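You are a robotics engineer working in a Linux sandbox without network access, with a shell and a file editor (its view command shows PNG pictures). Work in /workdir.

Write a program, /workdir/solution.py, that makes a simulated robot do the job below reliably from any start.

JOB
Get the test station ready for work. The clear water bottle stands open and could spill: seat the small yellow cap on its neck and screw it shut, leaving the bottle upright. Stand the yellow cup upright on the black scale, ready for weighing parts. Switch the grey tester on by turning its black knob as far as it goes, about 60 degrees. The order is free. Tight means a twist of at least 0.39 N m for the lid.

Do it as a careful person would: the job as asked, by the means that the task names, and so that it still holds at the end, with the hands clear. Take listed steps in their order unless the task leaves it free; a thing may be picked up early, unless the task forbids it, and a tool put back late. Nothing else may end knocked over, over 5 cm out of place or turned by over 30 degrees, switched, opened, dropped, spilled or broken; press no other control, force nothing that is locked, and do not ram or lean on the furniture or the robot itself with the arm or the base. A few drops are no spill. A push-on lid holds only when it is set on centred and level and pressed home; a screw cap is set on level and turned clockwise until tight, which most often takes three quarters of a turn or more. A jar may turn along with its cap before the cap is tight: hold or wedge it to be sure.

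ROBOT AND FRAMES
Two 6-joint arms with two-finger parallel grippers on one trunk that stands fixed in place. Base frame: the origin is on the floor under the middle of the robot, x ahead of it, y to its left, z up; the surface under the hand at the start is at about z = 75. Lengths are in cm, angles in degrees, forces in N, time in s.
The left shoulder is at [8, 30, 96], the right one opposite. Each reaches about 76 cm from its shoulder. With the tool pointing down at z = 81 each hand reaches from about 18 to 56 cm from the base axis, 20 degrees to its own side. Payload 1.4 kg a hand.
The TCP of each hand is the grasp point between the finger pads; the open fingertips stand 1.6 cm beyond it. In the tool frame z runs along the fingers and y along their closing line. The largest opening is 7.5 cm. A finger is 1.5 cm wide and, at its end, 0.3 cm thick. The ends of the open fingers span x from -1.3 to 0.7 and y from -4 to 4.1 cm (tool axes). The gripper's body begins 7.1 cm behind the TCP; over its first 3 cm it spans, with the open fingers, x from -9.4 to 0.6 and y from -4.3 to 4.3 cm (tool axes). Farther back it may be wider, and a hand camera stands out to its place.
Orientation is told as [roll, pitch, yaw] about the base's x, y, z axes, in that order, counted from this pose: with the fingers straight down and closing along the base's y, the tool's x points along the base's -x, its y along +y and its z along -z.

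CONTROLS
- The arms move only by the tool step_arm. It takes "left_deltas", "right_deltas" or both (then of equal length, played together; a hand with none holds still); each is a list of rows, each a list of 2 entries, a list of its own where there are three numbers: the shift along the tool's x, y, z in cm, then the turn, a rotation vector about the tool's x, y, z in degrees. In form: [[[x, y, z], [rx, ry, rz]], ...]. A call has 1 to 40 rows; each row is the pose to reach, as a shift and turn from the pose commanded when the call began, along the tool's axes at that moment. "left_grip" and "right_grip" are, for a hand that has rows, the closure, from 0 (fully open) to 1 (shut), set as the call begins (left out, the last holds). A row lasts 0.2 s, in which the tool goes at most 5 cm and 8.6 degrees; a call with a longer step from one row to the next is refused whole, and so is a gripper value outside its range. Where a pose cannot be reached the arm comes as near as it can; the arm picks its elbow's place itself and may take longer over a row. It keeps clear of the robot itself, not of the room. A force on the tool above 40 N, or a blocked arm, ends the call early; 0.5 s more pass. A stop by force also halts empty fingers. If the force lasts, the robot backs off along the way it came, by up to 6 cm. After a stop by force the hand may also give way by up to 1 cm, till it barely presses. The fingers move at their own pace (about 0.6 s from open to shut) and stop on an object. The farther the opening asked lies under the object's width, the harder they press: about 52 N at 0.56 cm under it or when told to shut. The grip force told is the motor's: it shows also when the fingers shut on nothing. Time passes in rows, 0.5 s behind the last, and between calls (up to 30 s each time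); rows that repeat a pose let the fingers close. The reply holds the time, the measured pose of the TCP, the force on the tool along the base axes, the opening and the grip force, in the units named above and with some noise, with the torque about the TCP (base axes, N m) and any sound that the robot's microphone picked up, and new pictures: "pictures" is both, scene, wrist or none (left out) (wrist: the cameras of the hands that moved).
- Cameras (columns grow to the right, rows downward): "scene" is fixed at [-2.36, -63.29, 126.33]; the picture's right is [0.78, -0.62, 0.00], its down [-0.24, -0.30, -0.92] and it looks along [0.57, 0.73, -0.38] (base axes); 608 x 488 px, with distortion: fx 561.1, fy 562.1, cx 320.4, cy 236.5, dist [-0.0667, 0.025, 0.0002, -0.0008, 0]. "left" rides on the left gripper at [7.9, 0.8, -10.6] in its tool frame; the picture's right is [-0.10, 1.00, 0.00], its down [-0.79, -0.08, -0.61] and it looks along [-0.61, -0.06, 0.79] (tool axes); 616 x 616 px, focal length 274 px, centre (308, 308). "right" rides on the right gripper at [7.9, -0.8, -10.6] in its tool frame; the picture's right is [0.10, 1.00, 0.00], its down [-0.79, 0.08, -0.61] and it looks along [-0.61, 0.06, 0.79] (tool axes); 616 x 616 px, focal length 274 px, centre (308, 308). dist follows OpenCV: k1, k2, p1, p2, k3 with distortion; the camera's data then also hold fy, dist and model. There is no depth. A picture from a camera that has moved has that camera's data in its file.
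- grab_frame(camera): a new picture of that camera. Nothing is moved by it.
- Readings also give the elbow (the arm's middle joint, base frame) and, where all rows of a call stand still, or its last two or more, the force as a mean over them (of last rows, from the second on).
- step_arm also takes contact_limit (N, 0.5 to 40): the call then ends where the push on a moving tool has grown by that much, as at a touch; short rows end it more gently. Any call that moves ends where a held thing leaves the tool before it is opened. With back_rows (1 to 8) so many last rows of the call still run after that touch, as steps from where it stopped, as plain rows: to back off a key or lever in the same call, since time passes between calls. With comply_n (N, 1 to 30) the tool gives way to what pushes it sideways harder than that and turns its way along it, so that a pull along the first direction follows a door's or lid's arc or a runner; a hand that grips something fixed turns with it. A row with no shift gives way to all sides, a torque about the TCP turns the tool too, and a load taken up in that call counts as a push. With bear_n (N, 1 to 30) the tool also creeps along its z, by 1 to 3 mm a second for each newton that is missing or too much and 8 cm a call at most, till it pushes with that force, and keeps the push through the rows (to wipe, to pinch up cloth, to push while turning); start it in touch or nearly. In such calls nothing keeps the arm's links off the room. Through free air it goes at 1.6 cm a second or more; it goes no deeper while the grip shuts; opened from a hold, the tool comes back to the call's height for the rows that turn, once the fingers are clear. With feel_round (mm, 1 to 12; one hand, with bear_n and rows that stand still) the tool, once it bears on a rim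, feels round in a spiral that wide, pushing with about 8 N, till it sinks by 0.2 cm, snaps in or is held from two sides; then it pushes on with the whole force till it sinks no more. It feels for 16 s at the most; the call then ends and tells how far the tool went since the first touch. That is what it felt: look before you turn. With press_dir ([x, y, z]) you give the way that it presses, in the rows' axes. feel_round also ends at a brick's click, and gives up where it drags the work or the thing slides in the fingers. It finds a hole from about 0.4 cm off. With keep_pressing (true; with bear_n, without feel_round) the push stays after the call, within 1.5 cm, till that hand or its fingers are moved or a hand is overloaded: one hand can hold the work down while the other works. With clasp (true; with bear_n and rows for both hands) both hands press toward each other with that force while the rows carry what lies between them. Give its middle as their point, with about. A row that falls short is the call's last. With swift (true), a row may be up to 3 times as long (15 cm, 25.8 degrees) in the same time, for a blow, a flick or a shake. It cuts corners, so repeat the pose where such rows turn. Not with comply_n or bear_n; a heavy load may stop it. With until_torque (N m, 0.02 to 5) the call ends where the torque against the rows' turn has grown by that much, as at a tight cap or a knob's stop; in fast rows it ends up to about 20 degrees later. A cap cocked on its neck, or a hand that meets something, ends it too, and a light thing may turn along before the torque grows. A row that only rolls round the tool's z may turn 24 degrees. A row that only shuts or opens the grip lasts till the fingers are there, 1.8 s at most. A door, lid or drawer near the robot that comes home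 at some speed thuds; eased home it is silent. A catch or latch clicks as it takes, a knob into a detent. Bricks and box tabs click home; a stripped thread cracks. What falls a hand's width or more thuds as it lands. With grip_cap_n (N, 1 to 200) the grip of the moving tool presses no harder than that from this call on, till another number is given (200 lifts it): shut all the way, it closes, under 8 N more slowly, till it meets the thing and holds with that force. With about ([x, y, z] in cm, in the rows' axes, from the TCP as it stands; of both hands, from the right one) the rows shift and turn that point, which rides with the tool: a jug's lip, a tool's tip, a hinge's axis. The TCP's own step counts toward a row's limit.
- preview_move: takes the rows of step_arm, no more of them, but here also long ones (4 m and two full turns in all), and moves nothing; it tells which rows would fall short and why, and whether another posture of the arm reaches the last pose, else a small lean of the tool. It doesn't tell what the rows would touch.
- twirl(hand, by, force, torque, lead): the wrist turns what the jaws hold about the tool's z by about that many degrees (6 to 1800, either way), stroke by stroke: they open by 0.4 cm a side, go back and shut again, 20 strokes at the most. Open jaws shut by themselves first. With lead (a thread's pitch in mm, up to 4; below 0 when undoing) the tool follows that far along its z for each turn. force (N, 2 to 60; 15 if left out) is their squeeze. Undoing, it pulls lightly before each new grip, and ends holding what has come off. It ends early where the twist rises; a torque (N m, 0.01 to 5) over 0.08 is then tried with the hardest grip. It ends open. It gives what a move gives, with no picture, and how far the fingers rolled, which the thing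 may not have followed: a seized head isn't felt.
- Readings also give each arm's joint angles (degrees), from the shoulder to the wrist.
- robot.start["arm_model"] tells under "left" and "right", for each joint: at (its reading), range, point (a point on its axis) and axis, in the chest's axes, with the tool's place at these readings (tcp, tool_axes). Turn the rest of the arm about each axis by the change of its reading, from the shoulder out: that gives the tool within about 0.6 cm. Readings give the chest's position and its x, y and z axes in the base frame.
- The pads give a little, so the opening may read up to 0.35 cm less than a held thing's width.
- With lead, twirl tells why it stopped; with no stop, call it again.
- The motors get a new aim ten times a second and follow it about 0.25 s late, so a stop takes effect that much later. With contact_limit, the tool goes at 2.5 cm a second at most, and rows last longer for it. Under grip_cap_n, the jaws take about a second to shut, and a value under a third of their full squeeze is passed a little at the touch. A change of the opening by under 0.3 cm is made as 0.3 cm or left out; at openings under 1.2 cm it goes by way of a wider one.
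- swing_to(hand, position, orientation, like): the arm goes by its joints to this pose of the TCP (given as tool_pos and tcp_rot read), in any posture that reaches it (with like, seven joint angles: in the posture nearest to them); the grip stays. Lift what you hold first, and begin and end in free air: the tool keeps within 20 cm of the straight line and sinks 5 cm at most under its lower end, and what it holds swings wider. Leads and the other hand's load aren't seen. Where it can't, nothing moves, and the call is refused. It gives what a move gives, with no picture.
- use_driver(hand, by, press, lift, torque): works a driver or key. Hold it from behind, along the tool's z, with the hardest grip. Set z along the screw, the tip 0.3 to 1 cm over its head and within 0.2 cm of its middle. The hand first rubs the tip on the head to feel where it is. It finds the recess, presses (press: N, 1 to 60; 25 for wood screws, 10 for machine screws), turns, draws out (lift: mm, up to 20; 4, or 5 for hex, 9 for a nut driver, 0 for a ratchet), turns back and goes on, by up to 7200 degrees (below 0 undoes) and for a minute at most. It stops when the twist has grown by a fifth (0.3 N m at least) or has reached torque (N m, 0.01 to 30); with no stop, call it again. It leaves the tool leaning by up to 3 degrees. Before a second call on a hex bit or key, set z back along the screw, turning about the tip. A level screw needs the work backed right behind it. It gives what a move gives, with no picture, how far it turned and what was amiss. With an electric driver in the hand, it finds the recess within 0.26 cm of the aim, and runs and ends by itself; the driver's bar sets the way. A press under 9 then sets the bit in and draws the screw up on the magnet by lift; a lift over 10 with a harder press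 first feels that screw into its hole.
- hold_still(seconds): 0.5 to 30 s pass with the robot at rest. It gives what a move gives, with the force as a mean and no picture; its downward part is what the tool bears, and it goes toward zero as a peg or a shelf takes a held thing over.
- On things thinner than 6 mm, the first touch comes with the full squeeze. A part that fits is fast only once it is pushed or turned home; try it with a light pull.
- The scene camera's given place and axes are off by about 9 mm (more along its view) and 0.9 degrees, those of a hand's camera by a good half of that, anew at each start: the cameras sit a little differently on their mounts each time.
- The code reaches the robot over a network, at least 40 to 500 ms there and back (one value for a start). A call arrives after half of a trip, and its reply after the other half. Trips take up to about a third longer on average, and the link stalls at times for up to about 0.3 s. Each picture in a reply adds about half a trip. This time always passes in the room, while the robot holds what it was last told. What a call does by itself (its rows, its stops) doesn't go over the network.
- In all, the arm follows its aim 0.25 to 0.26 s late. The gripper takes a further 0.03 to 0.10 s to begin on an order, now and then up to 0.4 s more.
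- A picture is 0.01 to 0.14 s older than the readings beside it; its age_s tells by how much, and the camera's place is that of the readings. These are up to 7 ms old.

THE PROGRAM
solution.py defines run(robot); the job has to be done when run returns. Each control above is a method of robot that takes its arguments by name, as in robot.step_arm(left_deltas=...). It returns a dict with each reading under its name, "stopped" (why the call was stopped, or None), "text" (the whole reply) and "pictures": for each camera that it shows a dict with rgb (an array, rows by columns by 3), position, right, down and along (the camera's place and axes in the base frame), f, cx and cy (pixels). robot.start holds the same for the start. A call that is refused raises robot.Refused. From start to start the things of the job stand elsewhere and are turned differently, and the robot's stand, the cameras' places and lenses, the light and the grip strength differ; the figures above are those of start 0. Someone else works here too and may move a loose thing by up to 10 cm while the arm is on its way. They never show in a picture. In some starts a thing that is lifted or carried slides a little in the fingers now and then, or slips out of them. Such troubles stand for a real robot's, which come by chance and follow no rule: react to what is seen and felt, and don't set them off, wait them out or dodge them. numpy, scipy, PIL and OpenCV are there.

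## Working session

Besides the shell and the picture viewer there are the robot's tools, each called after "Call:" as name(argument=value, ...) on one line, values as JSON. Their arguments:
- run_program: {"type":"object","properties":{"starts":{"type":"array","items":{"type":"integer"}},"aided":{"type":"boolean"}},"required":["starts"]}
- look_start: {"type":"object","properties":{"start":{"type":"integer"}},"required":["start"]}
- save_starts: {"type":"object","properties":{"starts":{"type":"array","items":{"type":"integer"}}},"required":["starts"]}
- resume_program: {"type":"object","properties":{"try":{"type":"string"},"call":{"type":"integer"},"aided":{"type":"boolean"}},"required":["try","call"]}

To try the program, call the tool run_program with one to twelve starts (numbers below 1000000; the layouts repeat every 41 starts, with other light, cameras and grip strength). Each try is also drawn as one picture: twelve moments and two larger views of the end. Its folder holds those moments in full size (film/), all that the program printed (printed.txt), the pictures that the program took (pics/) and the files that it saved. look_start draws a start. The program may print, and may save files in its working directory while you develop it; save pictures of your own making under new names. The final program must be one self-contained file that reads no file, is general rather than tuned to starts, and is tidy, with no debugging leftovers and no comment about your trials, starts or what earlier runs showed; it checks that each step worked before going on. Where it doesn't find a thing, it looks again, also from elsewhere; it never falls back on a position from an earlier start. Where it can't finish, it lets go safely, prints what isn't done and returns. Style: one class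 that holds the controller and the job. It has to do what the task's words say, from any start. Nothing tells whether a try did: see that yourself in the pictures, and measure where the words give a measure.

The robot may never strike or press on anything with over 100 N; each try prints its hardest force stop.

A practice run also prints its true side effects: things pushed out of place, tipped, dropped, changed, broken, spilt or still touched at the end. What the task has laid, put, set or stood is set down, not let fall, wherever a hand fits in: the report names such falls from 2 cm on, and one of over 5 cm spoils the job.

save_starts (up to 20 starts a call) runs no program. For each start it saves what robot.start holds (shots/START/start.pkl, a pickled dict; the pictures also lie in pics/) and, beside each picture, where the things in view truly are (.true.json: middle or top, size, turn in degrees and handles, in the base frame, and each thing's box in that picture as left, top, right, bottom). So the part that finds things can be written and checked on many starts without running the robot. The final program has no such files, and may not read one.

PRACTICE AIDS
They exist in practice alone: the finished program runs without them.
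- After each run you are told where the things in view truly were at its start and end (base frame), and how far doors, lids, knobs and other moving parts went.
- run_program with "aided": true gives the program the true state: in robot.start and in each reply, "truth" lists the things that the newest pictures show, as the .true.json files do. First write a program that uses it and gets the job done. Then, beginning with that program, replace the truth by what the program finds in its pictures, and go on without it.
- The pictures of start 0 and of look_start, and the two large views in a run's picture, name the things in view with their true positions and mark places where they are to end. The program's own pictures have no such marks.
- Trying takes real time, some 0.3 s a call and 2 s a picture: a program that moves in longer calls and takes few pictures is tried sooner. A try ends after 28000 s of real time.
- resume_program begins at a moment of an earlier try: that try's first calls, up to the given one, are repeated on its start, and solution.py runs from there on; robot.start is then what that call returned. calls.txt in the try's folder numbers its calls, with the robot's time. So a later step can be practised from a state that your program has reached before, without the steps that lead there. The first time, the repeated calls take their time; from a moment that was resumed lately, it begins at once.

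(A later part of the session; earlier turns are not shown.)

```bash
cd /workdir && cat src/d_move.py
```

```text
    # What the arms must keep clear of

    def body(self, hand, q, gap):
        """Centres and radii of spheres that fill the arm, the hand and a cup in it."""
        tcp, axes, (shoulder, elbow, knuckle, wrist, motor) = self.tool(hand, q)
        spheres = [(FINGER + [0, gap / 2, 0, 0]) * [1, side, 1, 1] for side in (-1, 1)]
        spheres.append(HAND_BODY * [1, SIDE[hand], 1, 1])
        if self.held[hand] == "cup":
            grasp = self.grasp[hand]
            spheres.append(np.c_[(np.outer([3, 5.5, 8], UP) - grasp[:3]) @ axes_of(grasp), [3.0, 3.4, 3.8]])
        spheres = np.vstack(spheres)
        links = [shoulder + t * (elbow - shoulder) for t in (0.35, 0.7, 1.0)]
        links += [elbow + t * (knuckle - elbow) for t in (0.2, 0.4, 0.6, 0.8, 1.0)] + [wrist, motor]
        centres = np.concatenate([tcp[..., None, :] + spheres[:, :3] @ flip(axes), np.stack(links, -2)], -2)
        return centres, np.r_[spheres[:, 3], 4.0, 4.0, 5.0, 5.0, 4.5, 4.0, 3.8, 4.0, 3.3, 3.3]

    def distances(self, hand, points, other):
        """How far these points are from each obstacle; other is the other arm's joints and opening."""
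        centres, radii = self.body(OTHER[hand], *other)
        squares = (points ** 2).sum(-1)[..., None] - 2 * points @ centres.T + (centres ** 2).sum(1)
        found = {"table": points[..., 2] - TABLE, "arm": (np.sqrt(abs(squares)) - radii).min(-1),
                 "stand": box_distance(points, 0.0, 0.0, (-12, -43, 0), (14, 43, 88))}
        outlines = {"bottle": ((BOTTLE_RADIUS, 15.5), (2.6, 18.0), (1.6, BOTTLE_HEIGHT + 0.5)),
                    "cup": ((CUP_RIM, CUP_HEIGHT),), "cap": ((CAP_RADIUS, CAP_HEIGHT),)}
        for name, posts in outlines.items():
            if name in self.known and self.held[hand] != name:
                found[name] = np.min([post_distance(points, self.foot(name), *post) for post in posts], 0)
                if name != "cap" and name not in self.held.values():
                    found["moved " + name] = np.maximum(post_distance(points, self.foot(name), 13.0, posts[-1][1]), 0)
        boxes = {"tester": (((0.1, -3.4, 0), (13, 11.9, 7.5)), ((-0.9, 6.4, 3), (0, 8.4, 5)), ((-7.5, -3.4, 0), (0, 11.9, 0.9))),
                 "scale": (((-11, -8.5, 0), (11, 8.5, 2.1)),)}
        for name, corners in boxes.items():
            if name in self.known:
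                found[name] = np.min([box_distance(points, self.foot(name), self.heading(name), *c) for c in corners], 0)
        if "bottle" not in self.known:
            found["unseen bottle"] = np.where(points[..., 0] > 20, points[..., 2] - TABLE - BOTTLE_HEIGHT, 50.0)
        return found

    def clearances(self, hand, poses, gap=None, other=None):
        """The room left to each obstacle and to the joints' limits in any array of poses."""
        q = self.solve(hand, poses)
        centres, radii = self.body(hand, q, self.gap(hand) if gap is None else gap)
        other = other or (self.joints(OTHER[hand]), self.gap(OTHER[hand]))
        found = {name: far - radii for name, far in self.distances(hand, centres, other).items()}
        room = {name: far.min(-1) for name, far in found.items()}
        room["joints"] = np.minimum(q - JOINT_LOW, JOINT_HIGH - q).min(-1)
        return room, (np.clip(1 - found["table"] / CLUTTER_HEIGHT, 0, 1) ** 2).mean(-1)

    def risk(self, hand, poses, least=None, **options):
        """A cost for each pose, infinite where it can't be taken; least sets some margins anew."""
        room, lowness = self.clearances(hand, poses, **options)
        cost = 0.0 if self.held[hand] in ("cup", "bottle") else 4.0 * lowness
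        for name, far in room.items():
            needed, wished, weight = (0.0, 10.0, 3.0) if name == "joints" else MARGINS[name]
            needed = (least or {}).get(name, needed)
            if needed > -np.inf or name.startswith("moved"):
                cost = cost + np.where(far < needed, np.inf, weight * np.maximum(1 - far / wished, 0) ** 2)
        return cost

    def route(self, hand, goal):
        """The stops of a cheap clear way to a pose; a thing that must stay upright is kept so."""
        start = self.pose(hand)
        ends = self.clearances(hand, np.array([start, goal]))[0]
        least = {name: min(MARGINS.get(name, (-3.0,))[0], far.min() - 0.3) for name, far in ends.items()}
        stops = start + self.random.choice([0, 0, 0.3, 0.5, 0.7, 1, 1], (500, 1)) * change(start, goal)
        offsets = self.random.normal(size=(500, 6)) * [4, 4, 12, 20, 15, 15]
        offsets[:, 2] = abs(offsets[:, 2])
        offsets[:, :2] += unit((arm_base(hand) - stops[:, :3])[:, :2]) * self.random.uniform(0, 14, (500, 1))
        if self.held[hand] in ("cup", "bottle"):
            offsets *= [2, 2, 0.4 * (self.held[hand] == "cup"), 1, 0, 0]
        stops = stops + offsets * self.random.uniform(0.3, 1.6, (500, 1))
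        risk = self.risk(hand, stops, least)
        usable = np.flatnonzero(np.isfinite(risk) & (stops[:, 4] > 8))
        usable = np.union1d(usable[:35], usable[np.argsort(risk[usable])[:35]])
        stops = np.vstack([start, stops[usable], goal])
        length = span(change(stops[:, None], stops))
        risk = np.r_[0.0, risk[usable], 0.0]
        cost, checked = 8 + length * (1 + (risk[:, None] + risk) / 3), np.zeros(length.shape, bool)
        while True:
            total, before = dijkstra(cost, indices=0, return_predecessors=True)
            if np.isinf(total[-1]):
                raise RuntimeError(f"the {hand} arm finds no clear way")
            way = [len(stops) - 1]
            while way[0]:
                way.insert(0, before[way[0]])
            legs = [(i, j) for i, j in zip(way, way[1:]) if not checked[i, j]]
            if not legs:
                return stops[way[1:]]
            for i, j in legs:
                poses = stops[i] + np.linspace(0, 1, int(length[i, j] / 1.5) + 3)[:, None] * change(stops[i], stops[j])
                cost[i, j] = cost[j, i] = 8 + length[i, j] * (1 + self.risk(hand, poses, least).mean())
                checked[i, j] = checked[j, i] = True

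    # Moving

    def command(self, hand, aims, **options):
        """Sends joint aims as rows, split where a row would be too long."""
        aims = np.vstack([self.aim[hand], aims])
        tcp, axes, _ = forward(hand, aims)
        size = np.maximum(norm(np.diff(tcp, axis=0)) / 4.5, norm(rotvec(flip(axes[:-1]) @ axes[1:])) / 7.8)
        aims = np.vstack([np.linspace(a, b, int(n) + 2)[1:] for a, b, n in zip(aims, aims[1:], size)])
        for first in range(0, len(aims), 40):
            tcp, axes, _ = forward(hand, np.vstack([self.aim[hand], aims[first:first + 40]]))
            rows = np.stack([(tcp[1:] - tcp[0]) @ axes[0], rotvec(axes[0].T @ axes[1:])], 1)
            self.now = self.robot.step_arm(**{hand + "_deltas": rows.tolist()}, **options)
            self.aim[hand] = self.joints(hand) if self.now["stopped"] else aims[first:first + 40][-1]
            if self.now["stopped"]:
                return self.now["stopped"]

    def drive(self, hand, track, free=True, **options):
        """Goes through joint readings, leading each joint by its friction, which a free move teaches anew."""
        q = self.joints(hand)
        if np.any(track < np.minimum(JOINT_LOW - 7, q - 2)) or np.any(track > np.maximum(JOINT_HIGH + 4, q + 2)):
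            raise RuntimeError(f"a pose lies beyond the {hand} arm's reach")
        self.trim[hand] *= np.exp(-norm(track[-1] - q) / 80)
        lead, way, aims = self.aim[hand] - q, np.zeros(6), []
        for target, step in zip(track, np.diff(np.vstack([q, track]), axis=0)):
            low, high = np.outer([-1, 1], dead_band(target)) + self.trim[hand]
            way = np.clip(way + 12 * step, -1, 1)
            lead = np.clip(lead + 6 * step * (high - low), low, high)
            aims.append(target + lead)
        stopped = self.command(hand, aims, **options)
        if stopped and "until_torque" not in options:
            raise RuntimeError(f"the {hand} arm was stopped: {stopped}")
        if free:
            miss = np.clip(self.joints(hand) - track[-1], -0.8, 0.8) * (abs(way) > 0.99)
            self.trim[hand] -= miss * (0.4 + np.outer([-0.2, 0.2], way))
        self.way = way
        return stopped

    def follow(self, hand, poses, **options):
        return self.drive(hand, self.solve(hand, poses), **options)

    def move(self, hand, goal, pace=1.0, **options):
        """Goes straight to a pose, easing in and out, by about pace centimetres a row."""
        start = self.pose(hand)
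        step = change(start, goal)
        t = np.linspace(0, 1, int(span(step * [1, 1, 1, 2, 2, 2]) / pace) + 4)[1:, None]
        self.follow(hand, start + step * (t * t * (3 - 2 * t) + np.sin(t * np.pi / 2)) / 2, **options)

    def reach(self, hand, goal, pace=0.6, within=0.15):
        """Goes straight to a pose and makes up for what is missed, chiefly with the joints that stick least."""
        self.move(hand, goal, pace)
        for _ in range(3):
            q = self.joints(hand)
            tcp, axes, _ = self.tool(hand, np.vstack([q, q + np.eye(6)]))
            misses = np.c_[tcp - goal[:3], 0.07 * rotvec(axes @ axes_of(goal).T)]
            if norm(misses[0]) < within:
                return
            slope, damping = misses[1:] - misses[0], np.diag([0.05, 0.45, 0.3, 0.05, 0.05, 0.05]) ** 2
            step = -np.linalg.solve(slope @ slope.T + damping, slope @ misses[0])
            self.drive(hand, q + np.outer([0.5, 1, 1], step * (abs(step) > 0.07)))

    def travel(self, hand, goal, pace=2.4):
        for stop in self.route(hand, goal):
            self.move(hand, stop, pace)

    def park(self, hand):
        if span(change(self.pose(hand), PARKED * MIRROR[hand])) > 3:
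            self.travel(hand, PARKED * MIRROR[hand])

    def grip(self, hand, gap, force=30.0):
        self.command(hand, [self.aim[hand]], **{hand + "_grip": 1 - gap / MAX_GAP, "grip_cap_n": force})

    # Looking

    def photograph(self, hand):
        self.command(hand, [self.aim[hand]], pictures="wrist")
        return self.now["pictures"][hand]["rgb"]

    def loose_names(self):
        return [name for name in SHAPES if name != "neck" and name not in self.held.values()]

    def look(self, hand, *extra):
        return self.study(hand, self.photograph(hand), self.loose_names() + list(extra))

    def survey(self):
        """Lifts both hands above the bottle's height, sweeps the bench and learns how the cameras sit."""
        for hand in SIDE:
            pose = self.pose(hand)
            start = np.r_[pose[:3], 0.0, 0.0, 0.0]
            goal = np.r_[pose[:2], max(pose[2], 102.5), 0.0, 28.0 if pose[0] < 45 else 36.0, 0.0]
            self.follow(hand, np.linspace(start, goal, 9)[1:])
        for hand in SIDE:
            replies = [self.robot.start]
            for pose in SURVEY * MIRROR[hand]:
                self.move(hand, pose, 2.8)
                self.photograph(hand)
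                replies.append(self.now)
            images = [reply["pictures"][hand]["rgb"] for reply in replies]
            self.mount[hand] = fit_mount(hand, images)
            for self.now, image in zip(replies, images):
                self.study(hand, image, self.loose_names())
            self.move(hand, PARKED * MIRROR[hand], 2.8)

    def find(self, name):
        """Looks for a thing from ever new places, first about where it last was, till it is seen."""
        if name in self.known:
            return
        spots = block(np.arange(15, 91, 3.0), np.arange(-78, 79, 3.0), (TABLE,))
        hope = 0.02 + np.exp(-norm(spots - self.foot(name)) ** 2 / 300)
        heights = np.vstack([piece["points"] for piece in SHAPES[name]])[:, 2]
        poses, worth = {}, {}
        for hand in (hand for hand in SIDE if not self.held[hand]):
            grid = np.array(list(itertools.product(
                (22, 32, 42, 52), range(-10, 66, 15), (104,), range(-70, 71, 28), (15, 30, 45), (0,))), float)
            poses[hand] = (grid * MIRROR[hand])[np.isfinite(self.risk(hand, grid * MIRROR[hand], {"arm": -np.inf}))]
            hidden, rows = gripper_mask(self.mount[hand], self.gap(hand)), []
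            for q in self.solve(hand, poses[hand]):
                view = dict(self.camera(hand, q), hidden=hidden)
                shown = [in_sight(view, project(view, spots + z * UP)) for z in (heights.min(), heights.max())]
                rows.append(shown[0] * shown[1] * np.clip((55 - norm(spots - view["place"])) / 25, 0, 1))
            worth[hand] = np.array(rows)
        for _ in range(12 if worth else 0):
            hand = max(worth, key=lambda h: (worth[h] @ hope).max())
            best = (worth[hand] @ hope).argmax()
            if not self.held[OTHER[hand]]:
                self.park(OTHER[hand])
            hope = hope * (1 - 0.7 * worth[hand][best])
            worth[hand][best] = 0
            if np.isfinite(self.risk(hand, poses[hand][best])):
                self.travel(hand, poses[hand][best])
                if name in self.look(hand):
                    return
        raise RuntimeError(f"the {name} is nowhere to be seen")

    def sight(self, hand, name):
        """Looks at a thing that the hand is about to work on, and gives up the plan if it is elsewhere."""
        was = self.foot(name)
        if name not in self.look(hand):
            del self.known[name]
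            raise RuntimeError(f"the {name} is not where it was")
        if norm(self.foot(name) - was) > 2.0:
            raise RuntimeError(f"the {name} has been moved")

    def check_grasp(self, hand):
        """Measures how the held thing sits in the fingers, from a new picture."""
        name, grasp = self.held[hand], self.grasp[hand]
        self.look(hand)
        view = dict(self.view[hand], place=self.mount[hand][0], axes=self.mount[hand][1])
        return fit_shape(view, SHAPES[name], -grasp[:3] @ axes_of(grasp), axes_of(grasp).T, 0.6, (6.0, 6.0, 6.0))
```

```bash
cd /workdir && cat src/e_steps.py; cat dev/hooks.py; cat dev/sim.py
```

```text
    # The tester

    def push_poses(self, end, angles, lever=1.0):
        """Poses from which the shut fingertips push the knob's upper (1) or lower (-1) end clockwise."""
        way = np.array([[-6.0, 2.2, 1.0], [-3.0, 2.0, 0.0], [-1.2, 2.0, 0.0], [-1.2, -1.3, 0.0], [-4.5, -0.6, 0.7]])
        points = self.point("tester", way * [1, end, 1] + (KNOB_HEIGHT + end * lever) * UP)
        return posed(points, (angles + [self.heading("tester"), 0, 0])[..., None, :], FINGERTIP - [0.1, 0, 0.05])

    def plan_push(self):
        options = []
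        for hand, end in itertools.product(SIDE, (-1, 1)):
            angles = block(np.arange(0, 51, 5.0), np.arange(50, 86, 5.0), (70, 80, 90, 100)) * [-end, 1, -end]
            cost = self.risk(hand, self.push_poses(end, angles), {"tester": 0.1, "arm": -np.inf}, gap=0.0).mean(-1)
            cost += (((abs(angles) - [25, 65, 90]) / [20, 20, 20]) ** 2).sum(1)
            options.append((cost.min(), hand, end, angles[cost.argmin()]))
        return cheapest(options, "no arm reaches the knob")

    def knob_angle(self, hand):
        """How far the knob's white pointer stands from OFF in the last picture."""
        angles = np.arange(-20.0, 81.0)
        turns = about(0, angles - 30)
        stripe = block((-1.72,), (-0.26, 0.0, 0.26), np.linspace(0.4, 1.05, 6))
        tail = block((-1.72,), (-0.15, 0.0, 0.15), np.linspace(-1.0, 0.0, 6))
        shifts = block((0.0,), *[np.linspace(-0.12, 0.12, 5)] * 2)
        points = np.vstack([stripe, tail]) @ flip(turns) + (shifts + KNOB_HEIGHT * UP)[:, None, None]
        pixels = project(self.view[hand], self.point("tester", points))
        level = sample(self.view[hand]["grey"], pixels).reshape(len(shifts), len(angles), 6, 6).mean(-1)
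        score = level[..., 1] - level[..., [0, 2]].mean(-1) / 2 - level[..., 3:].mean(-1) / 2
        score = (score * (1 - norm(shifts)[:, None])).max(0) * in_sight(self.view[hand], pixels[12]).all(-1)
        return angles[score.argmax()] if score.max() > 15 else None

    def switch_on(self):
        self.find("tester")
        hand, end, angles = self.plan_push()
        self.park(OTHER[hand])
        self.grip(hand, 0.0, 20.0)
        self.travel(hand, self.push_poses(end, angles)[0])
        self.sight(hand, "tester")
        for lever in (1.0, 0.85, 1.15, 0.7):
            self.reach(hand, self.push_poses(end, angles, lever)[1])
            self.look(hand)
            way = self.push_poses(end, angles, lever)
            self.reach(hand, way[2])
            self.move(hand, way[3], 0.3, free=False)
            self.move(hand, way[4], 0.8, free=False)
            self.move(hand, way[0])
            self.sight(hand, "tester")
            if (self.knob_angle(hand) or 0) > 52:
                return
        raise RuntimeError("the knob does not go to its stop")

    # The cup

    def cup_on_pan(self):
        return norm(self.foot("cup") - self.point("scale", PAN_MIDDLE)) < 4.3 and self.foot("cup")[2] > TABLE + 1

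    def pan_spots(self, hand):
        """Places on the pan from its middle toward the arm, with what each costs."""
        middle, short = self.point("scale", PAN_MIDDLE), np.arange(0, 3.6, 0.5)
        return middle + np.outer(short, unit((arm_base(hand) - middle) * [1, 1, 0])), 2.0 * short

    def best_heading(self, hand, grasp, feet, shifts, least, **options):
        """For each foot, the cost and the heading of the best pose in which this grasp comes in by these shifts."""
        feet = np.reshape(feet, (-1, 1, 3))
        radial = bearing(feet - arm_base(hand))
        headings = radial + np.arange(-90, 91, 6.0)
        poses = placed(grasp, feet, headings)
        cost = self.risk(hand, shifted(poses[..., None, :], shifts @ flip(about(2, headings))), least, **options)
        cost = cost.mean(-1) + ((headings - radial) / 60) ** 2
        return cost.min(1), headings[np.arange(len(feet)), cost.argmin(1)]

    def plan_cup(self):
        options, rise = [], np.array([[0, 0, 0], [0, 0, 6.0]])
        for hand, side, pitch in itertools.product(SIDE, (-1, 1), (25, 35, 45, 55, 62, 68, 74)):
            grasp, least = rim_grasp(side, pitch), {"cup": -np.inf, "arm": -np.inf}
            spots, extra = self.pan_spots(hand)
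            take, heading = self.best_heading(hand, grasp, self.foot("cup"), rise, least, gap=4.5)
            if np.isfinite(take[0]):
                put = self.best_heading(hand, grasp, spots, rise, least, gap=4.5)[0] + extra
                options.append((take[0] + put.min() + ((pitch - 35) / 25) ** 2, hand, grasp, heading[0]))
        return cheapest(options, "no arm can take the cup to the scale")

    def take(self, hand, name, grasp, heading, shifts, force, gaps):
        """Comes in by the shifts, looking at each, and shuts the fingers on a thing."""
        for k, shift in enumerate(np.asarray(shifts, float) @ about(2, heading).T):
            pose = shifted(placed(grasp, self.foot(name), heading), shift)
            (self.reach if k else self.travel)(hand, pose)
            self.sight(hand, name)
        self.reach(hand, placed(grasp, self.foot(name), heading))
        self.grasp[hand] = grasp_of(self.pose(hand), self.foot(name))
        self.held[hand] = name
        self.grip(hand, 0.0, force)
        if not gaps[0] < self.gap(hand) < gaps[1]:
            raise RuntimeError(f"the fingers missed the {name}")

    def weigh_cup(self):
        self.find("scale")
        self.find("cup")
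        hand, grasp, heading = self.plan_cup()
        self.park(OTHER[hand])
        self.grip(hand, 4.5)
        self.take(hand, "cup", grasp, heading, [(-1, 0, 8), (0, 0, 3.5)], 25.0, (0.08, 2.0))
        self.move(hand, shifted(self.pose(hand), 4.2 * UP), 0.5)
        self.check_grasp(hand)
        for _ in range(2):
            spots, extra = self.pan_spots(hand)
            cost, headings = self.best_heading(hand, self.grasp[hand], spots, np.outer([0, 6], UP), {"scale": -np.inf})
            spot, heading = spots[(cost + extra).argmin()], headings[(cost + extra).argmin()]
            self.travel(hand, placed(self.grasp[hand], spot + 2.4 * UP, heading), 1.2)
            self.check_grasp(hand)
        self.reach(hand, placed(self.grasp[hand], spot + 0.8 * UP, heading), within=0.2)
        self.move(hand, placed(self.grasp[hand], spot - 0.4 * UP, heading), 0.2, free=False)
        self.state, self.doubt = self.afresh("cup", spot, 0.0, SCALE_HEIGHT)
        self.grip(hand, 4.5)
        self.held[hand] = None
        self.move(hand, shifted(self.pose(hand), 6 * UP), 0.8)
        self.sight(hand, "cup")
        if not self.cup_on_pan():
            raise RuntimeError("the cup does not stand on the pan")

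    # The bottle

    def twist_range(self, hand, grasp, foot, other):
        """The cost and the first and last heading of the best clockwise stroke with the cap on the neck."""
        headings = bearing(foot - arm_base(hand)) + np.arange(100, -101, -5.0)
        poses = shifted(placed(grasp, foot + CAP_SEATED * UP, headings)[:, None], np.outer([-1.0, 3.0], UP))
        cost = self.risk(hand, poses, {"bottle": -np.inf, "cap": -np.inf}, gap=4.5, other=other).mean(-1)
        return min((cost[i:i + n].mean() + (15 - n) ** 2 / 8, headings[i], headings[i + n - 1])
                   for n in range(7, 15) for i in range(len(headings) - n))

    def holds(self, hand, foot):
        """A few good headings, with their costs, at which a hand can hold the bottle."""
        headings = bearing(foot - arm_base(hand)) + np.arange(-72, 73, 6.0)
        poses = shifted(placed(BOTTLE_GRASP, foot, headings)[:, None], BOTTLE_WAY @ flip(about(2, headings)))
        cost = self.risk(hand, poses, {"bottle": -np.inf, "arm": -np.inf}, gap=MAX_GAP).mean(-1)
        cost += ((headings - headings.mean()) / 40) ** 2
        return [(cost[k], headings[k]) for k in np.argsort(cost)[:7:2] if np.isfinite(cost[k])]

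    def plan_capping(self, foot):
        options = []
        for holder in SIDE:
            hand = OTHER[holder]
            for hold_cost, hold in self.holds(holder, foot):
                other = (self.solve(holder, placed(BOTTLE_GRASP, foot, hold)), 6.0)
                for pitch in (42, 30, 54, 18):
                    grasp = cap_grasp(pitch)
                    take, heading = self.best_heading(
                        hand, grasp, self.foot("cap"), CAP_WAY, {"cap": -np.inf}, gap=5.3, other=other)
                    cost = hold_cost + take[0] + self.twist_range(hand, grasp, foot, other)[0] + ((pitch - 42) / 8) ** 2
                    options.append((cost, holder, hold, grasp, heading[0]))
        return options

    def stroke(self, hand, first, last, lift, **options):
        """Turns the hand about the neck, with the cap's rim that far above its seat."""
        headings = np.linspace(first, last, int(abs(last - first) / options.pop("pace", 5.0)) + 2)
        return self.follow(hand, placed(self.grasp[hand], self.foot("neck") + (CAP_SEATED + lift) * UP, headings), **options)

    def twist(self, hand):
        return self.now[hand + "_torque"][2]

    def cap_bottle(self):
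        self.find("bottle")
        self.find("cap")
        holder, hold, grasp, heading = cheapest(self.plan_capping(self.foot("bottle")), "the bottle is out of reach")
        hand = OTHER[holder]
        self.park(hand)
        self.grip(holder, MAX_GAP)
        self.take(holder, "bottle", BOTTLE_GRASP, hold, BOTTLE_WAY[:-1], 30.0, (5.2, 6.8))
        self.grip(hand, 5.3)
        self.take(hand, "cap", grasp, heading, CAP_WAY[:-1], 25.0, (2.7, 3.4))
        self.move(hand, shifted(self.pose(hand), 4 * UP), 0.8)
        self.check_grasp(hand)
        _, first, last = self.twist_range(hand, self.grasp[hand], self.foot("bottle"), None)
        self.state, self.doubt = self.afresh("neck", self.foot("bottle"), 0.0, 0.0)
        self.known["neck"] = 0.0
        for k, lift in enumerate((4.0, 1.8, 1.8)):
            pose = placed(self.grasp[hand], self.foot("neck") + (CAP_SEATED + lift) * UP, first)
            (self.reach if k else self.travel)(hand, pose)
            self.check_grasp(hand)
            if "neck" not in self.study(hand, self.now["pictures"][hand]["rgb"], ["neck"]):
                raise RuntimeError("the bottle's neck is not to be seen")
        self.reach(hand, placed(self.grasp[hand], self.foot("neck") + (CAP_SEATED + 1.0) * UP, first), 0.3, 0.12)
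        self.move(hand, placed(self.grasp[hand], self.foot("neck") + (CAP_SEATED - 1.0) * UP, first), 0.25, free=False)
        self.look(hand)
        for k in range(12):
            stopped = self.stroke(hand, first, last, -1.0 if k < 2 else -0.3, free=False, until_torque=0.85)
            self.look(hand)
            tight = self.twist(hand) > 0.75
            self.move(hand, placed(self.grasp[hand], self.foot("neck") + CAP_SEATED * UP, self.pose(hand)[3]), free=False)
            self.grip(hand, 4.5)
            if tight:
                break
            self.stroke(hand, self.pose(hand)[3], first, 0.0, pace=7.0)
            self.grip(hand, 0.0, 50.0)
        self.held[hand] = None
        del self.known["cap"], self.known["neck"]
        self.move(hand, shifted(self.pose(hand), 4 * UP))
        self.look(hand)
        self.park(hand)
        self.grip(holder, MAX_GAP)
        self.held[holder] = None
        self.move(holder, shifted(self.pose(holder), about(2, hold) @ BOTTLE_WAY[0]), 0.8)

    def work(self):
        self.survey()
        self.find("bottle")
        for step in (self.switch_on, self.weigh_cup, self.cap_bottle):
            try:
                step()
            except RuntimeError as trouble:
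                print(trouble)
        for hand in SIDE:
            self.park(hand)


def run(robot):
    Job(robot).work()


# ---- development hooks ----
import pickle as _pk, time as _tm, traceback as _tb
np.set_printoptions(precision=2, suppress=True, linewidth=250)
_LOG = []
_NAMES = {'cap': 'lid', 'cup': 'plastic cup', 'bottle': 'water bottle', 'neck': 'water bottle', 'tester': 'tester power knob', 'scale': 'bench scale'}
_N = [0]
def say(*a):
    with open('log.txt', 'a') as f: print(' '.join(str(x) for x in a).replace('  ', ' ').replace('[ ', '['), file=f)
def _truth(J, n):
    for t in J.now.get('truth') or []:
        if t['name'] == _NAMES[n]: return t
def _wrap(name, after=None, before=None):
    f = getattr(Job, name)
    def g(self, *a, **k):
        if before: before(self, a, k)
        t = _tm.process_time()
        try: r = f(self, *a, **k)
        except RuntimeError as e:
            if not getattr(e, 'told', 0): say('!!', name, e); e.told = 1
            raise
        if after: after(self, a, k, r, _tm.process_time() - t)
        return r
    setattr(Job, name, g)
def _cmd(J, a, k, r, t):
    h = a[0]; n = J.now
    _LOG.append(dict(n=_N[0], hand=h, now={x: v for x, v in n.items() if x != 'pictures'}, pics={c: p['rgb'] for c, p in (n.get('pictures') or {}).items()}, aim=dict(J.aim), state=J.state.copy(), doubt=J.doubt.copy(), held=dict(J.held), grasp=dict(J.grasp), mount=dict(J.mount), known=dict(J.known)))
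    extra = [l for l in n['text'].split('\n') if l and not l.startswith(('left_', 'right_', 'chest', 'time_s', 'left joints', 'right joints', 'pict', 'truth'))]
    if extra: say('   TEXT', _N[0], extra)
    if h + '_grip' in k: say(_N[0], f"{n['time_s']:.0f}s grip", h[0], round((1 - k[h + '_grip']) * 7.5, 1), '->', n[h + '_finger_gap'], n[h + '_gripper_force'])
def _fol(J, a, k, r, t):
    h = a[0]; n = J.now; p = J.pose(h); a = (h, [pose_of(*J.tool(h, a[1][-1])[:2])], len(a[1]))
    if k.get('free', True): _LOG[-1]['dirn'] = np.sign(J.way) * (abs(J.way) > .99); _LOG[-1]['rows'] = a[2]
    say(_N[0], f"{n['time_s']:.0f}s go", h[0], p.round(1), 'miss', change(a[1][-1], p)[:3], change(a[1][-1], p)[3:].round(1), 'F', np.round(n[h + '_ft_force']).astype(int), 'Tz', n[h + '_torque'][2], n[OTHER[h] + '_torque'][2], 'gap', n[h + '_finger_gap'], r or '')
_FUSE = []
def _fuse(J, a, k, r, t): _FUSE.append(f"{a[1]}:{a[2]['support'].min():.1f}:{r[0]:.0f}")
def _study(J, a, k, r, t):
    out = []
    for n in r:
        tr = _truth(J, n)
        out.append(n + (str((J.foot(n) - tr.get('pivot', tr['centre']))[:2]) if tr else str(J.foot(n)[:2].round(1))))
    say(_N[0], '  look', a[0][0], *out, '|', *_FUSE); _FUSE.clear()
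    for n in ('cap', 'cup', 'bottle', 'tester'):
        tr = _truth(J, n)
        if tr and (n in J.held.values() or n == 'tester' and tr['now']) and n in _WATCH: say('      true', n, tr.get('centre'), tr.get('yaw'), tr.get('tilt'), tr.get('now', ''))
_WATCH = ('cap', 'cup', 'bottle')
_wrap('command', _cmd); _wrap('drive', _fol); _wrap('fuse', _fuse); _wrap('study', _study)
for _n in dir(Job):
    if _n in ('plan_push', 'plan_cup', 'twist_range_', 'knob_angle', 'route') or _n.startswith(('judge', 'measure')):
        _wrap(_n, lambda J, a, k, r, t, _n=_n: say(_N[0], '  ' + _n, f'{t:.1f}s', len(r) if _n == 'route' else r, (_truth(J, 'tester') or {}).get('now', '') if _n == 'knob_angle' else ''))
    if _n in ('switch_on', 'weigh_cup', 'cap_bottle', 'find', 'take', 'recover', 'fetch', 'tighten', 'seat_cap', 'right_cup', 'turn_cap_over'):
        _wrap(_n, None, lambda J, a, k, _n=_n: (_n != 'find' or a[0] not in J.known) and say('==', _n, *a[:4]))
def _chk(J, a, k, r, t):
    h = a[0]
    if not isinstance(r, dict): return say(_N[0], '  grasp', r)
    g = J.grasp[h]; n = J.held[h]; c = np.array([0, 0, {'cap': .65, 'cup': 5, 'bottle': 10.6}[n]]); tr = _truth(J, n); tcp, ax, _ = J.tool(h)
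    say(_N[0], '  grasp', n, 'sup', r['support'], r['shown'], 'centre', r['foot'] + r['axes'] @ c, 'was', (c - g[:3]) @ axes_of(g), 'true', (np.array(tr['centre']) - tcp) @ ax if tr else '', 'turn', rotvec(r['axes'] @ axes_of(g)).round(1))
_wrap('check_grasp', _chk)
class _Robot:
    def __init__(s, r): s.r = r; s.start = r.start; s.Refused = r.Refused
    def __getattr__(s, n):
        def f(**k):
            _N[0] += 1
            return getattr(s.r, n)(**k)
        return f
_run = run
def run(robot):
    _LOG.append(dict(n=0, now={x: v for x, v in robot.start.items() if x != 'pictures'}, pics={c: p['rgb'] for c, p in robot.start['pictures'].items()}))
    try: _run(_Robot(robot))
    except Exception: say(_tb.format_exc()); print(_tb.format_exc()[-600:])
    finally:
        say('cpu', round(_tm.process_time()), 'calls', _N[0])
        for l in _LOG: l['pics'] = {c: cv2.imencode('.png', p)[1] for c, p in l['pics'].items()} if False else {c: None for c in l['pics']}
        _pk.dump(_LOG, open('log.pkl', 'wb'))
import sys,pickle,time,types,traceback
exec(open('/workdir/dev/prog.py').read())
np.set_printoptions(precision=1,suppress=True,linewidth=220)
L=pickle.load(open('/workdir/dev/layouts.pkl','rb'))
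L[4].setdefault('lid',L[1]['lid'])
def world(k):
    D=L[k];t=D['tester power knob']
    W={n:np.r_[D[m]['centre'][:2],75.,0] for n,m in(('cap','lid'),('cup','plastic cup'),('bottle','water bottle'))}
    W['tester']=np.r_[t['pivot'][:2],75.,bearing(np.array(t['axis']))];W['scale']=np.r_[np.array(D['bench scale pan']['top'])-about(2,W['tester'][3])@PAN_MIDDLE,W['tester'][3]]
    return W
# clutter in the tester's frame, from all layouts
CL={}
for k,D in L.items():
    w=world(k)['tester']
    for n,t in D.items():
        if 'size' in t and 'centre' in t and len(t['size'])==3 and n not in('lid','plastic cup','water bottle','bench scale') and t['size'][2]>.5:
            c=(np.array(t['centre'])-w[:3])@about(2,w[3]);CL.setdefault((n,round(c[0]/4),round(c[1]/4)),(c,t['yaw']-w[3],np.array(t['size'])))
class Fake:
    Refused=ValueError
    def __init__(s,k):
        d=pickle.load(open(f'/workdir/shots/{k}/start.pkl','rb'));s.start=d;s.now={x:v for x,v in d.items() if x!='pictures'};s.calls=0;s.rows=0;s.pics=0;s.near={};s.turn=0;s.W=world(k)
    def step_arm(s,**k):
        h='left' if 'left_deltas' in k else 'right';J=s.J;rows=np.array(k[h+'_deltas']);p,R,_=forward(h,J.aim[h]);s.calls+=1;s.rows+=len(rows);s.pics+='pictures' in k
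        assert len(rows)<=40 and norm(np.diff(np.vstack([[0,0,0],rows[:,0]]),axis=0)).max()<5
        P=p+rows[:,0]@R.T;A=R@rotation(rows[:,1]);Q=inverse(h,P,A);q=J.joints(h);out=[]
        for a in Q: q=np.clip(q,a-dead_band(a),a+dead_band(a));out.append(q)
        c,r=J.body(h,np.array(out),J.gap(h));w=s.W['tester'];loc=(c-w[:3])@about(2,w[3])
        for (n,_,_),(cc,yaw,sz) in CL.items():
            d=(box_distance(loc,cc,yaw,-sz/2,sz/2)-r).min();s.near[n]=min(s.near.get(n,99),d)
        if J.held[h] not in('bottle','cap') and not getattr(J,'taking',0) and 'bottle' not in J.held.values(): s.near['BOTTLE']=min(s.near.get('BOTTLE',99),(post_distance(c,s.W['bottle'][:3],3.25,21.3)-r).min())
        p,R,_=forward(h,q);n=s.now=dict(s.now);n[h+'_tool_pos']=p;n[h+'_tcp_rot']=Rotation.from_matrix(R@TOOL_DOWN).as_euler('xyz',degrees=True);n['stopped']=None
        n['pictures']={h:{'rgb':None}}
        if h+'_grip' in k: n[h+'_finger_gap']=max(7.5*(1-k[h+'_grip']),{'cap':3.04,'cup':.5,'bottle':6.}.get(J.held[h],0))
        if 'until_torque' in k: s.turn+=abs(rotvec(R@A[0].T)[2]);n[h+'_torque']=[0,0,1. if s.turn>280 else .1]
        else: n[h+'_torque']=[0,0,0]
        if J.held[h] in('cup','bottle') and h+'_grip' not in k:
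            g=J.grasp[h];s.W[J.held[h]][:3]=p-about(2,pose_of(p,R)[3])@g[:3]
        return n
class Sim(Job):
    def survey(s):
        for n,w in s.robot.W.items(): s.state[SLOT[n]]=w;s.known[n]=20
        for h in SIDE:
            q=s.solve(h,PARKED*MIRROR[h]);s.aim[h]=q;p,R,_=forward(h,q);n=s.robot.now;n[h+'_tool_pos']=p;n[h+'_tcp_rot']=Rotation.from_matrix(R@TOOL_DOWN).as_euler('xyz',degrees=True)
        s.now=s.robot.now;s.said=[]
    def study(s,h,rgb,names): return set(names)
    def check_grasp(s,h): s.photograph(h)
    def knob_angle(s,h): return 60
    def plan_push(s): r=Job.plan_push(s);s.said.append(f'K{r[0][0]}{r[1]}{r[2].astype(int)}');return r
    def take(s,h,n,g,hd,*a):
        s.said.append(f'{n}:{h[0]} p{g[4]:.0f} h{hd:.0f}'+(f' s{np.sign(g[1]):.0f}' if n=='cup' else ''));
        if n=='bottle':
            f=s.reach
            def g2(*x,**y): s.taking=1;return f(*x,**y)
            s.reach=g2
        return Job.take(s,h,n,g,hd,*a)
    def stroke(s,h,a,b,*x,**k):
        if not any(t.startswith('tw') for t in s.said): s.said.append(f'tw {a:.0f}..{b:.0f}')
        return Job.stroke(s,h,a,b,*x,**k)
def sim(k,mod=None):
    r=Fake(k)
    if mod: mod(r.W)
    J=r.J=Sim(r);t=time.time()
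    try: J.work()
    except Exception as e: J.said.append('EXC '+traceback.format_exc()[-300:])
    print(k,' '.join(J.said),f'off {norm(J.foot("cup")-J.point("scale",PAN_MIDDLE)):.1f} | c{r.calls} r{r.rows} p{r.pics} {time.time()-t:.0f}s',' '.join(f'{n[:9]}={d:.1f}' for n,d in r.near.items() if d<(3 if n=='BOTTLE' else 1.5)),flush=True)
if __name__=='__main__':
    for k in (map(int,sys.argv[1:]) if sys.argv[1:] else range(41)): sim(k)
```

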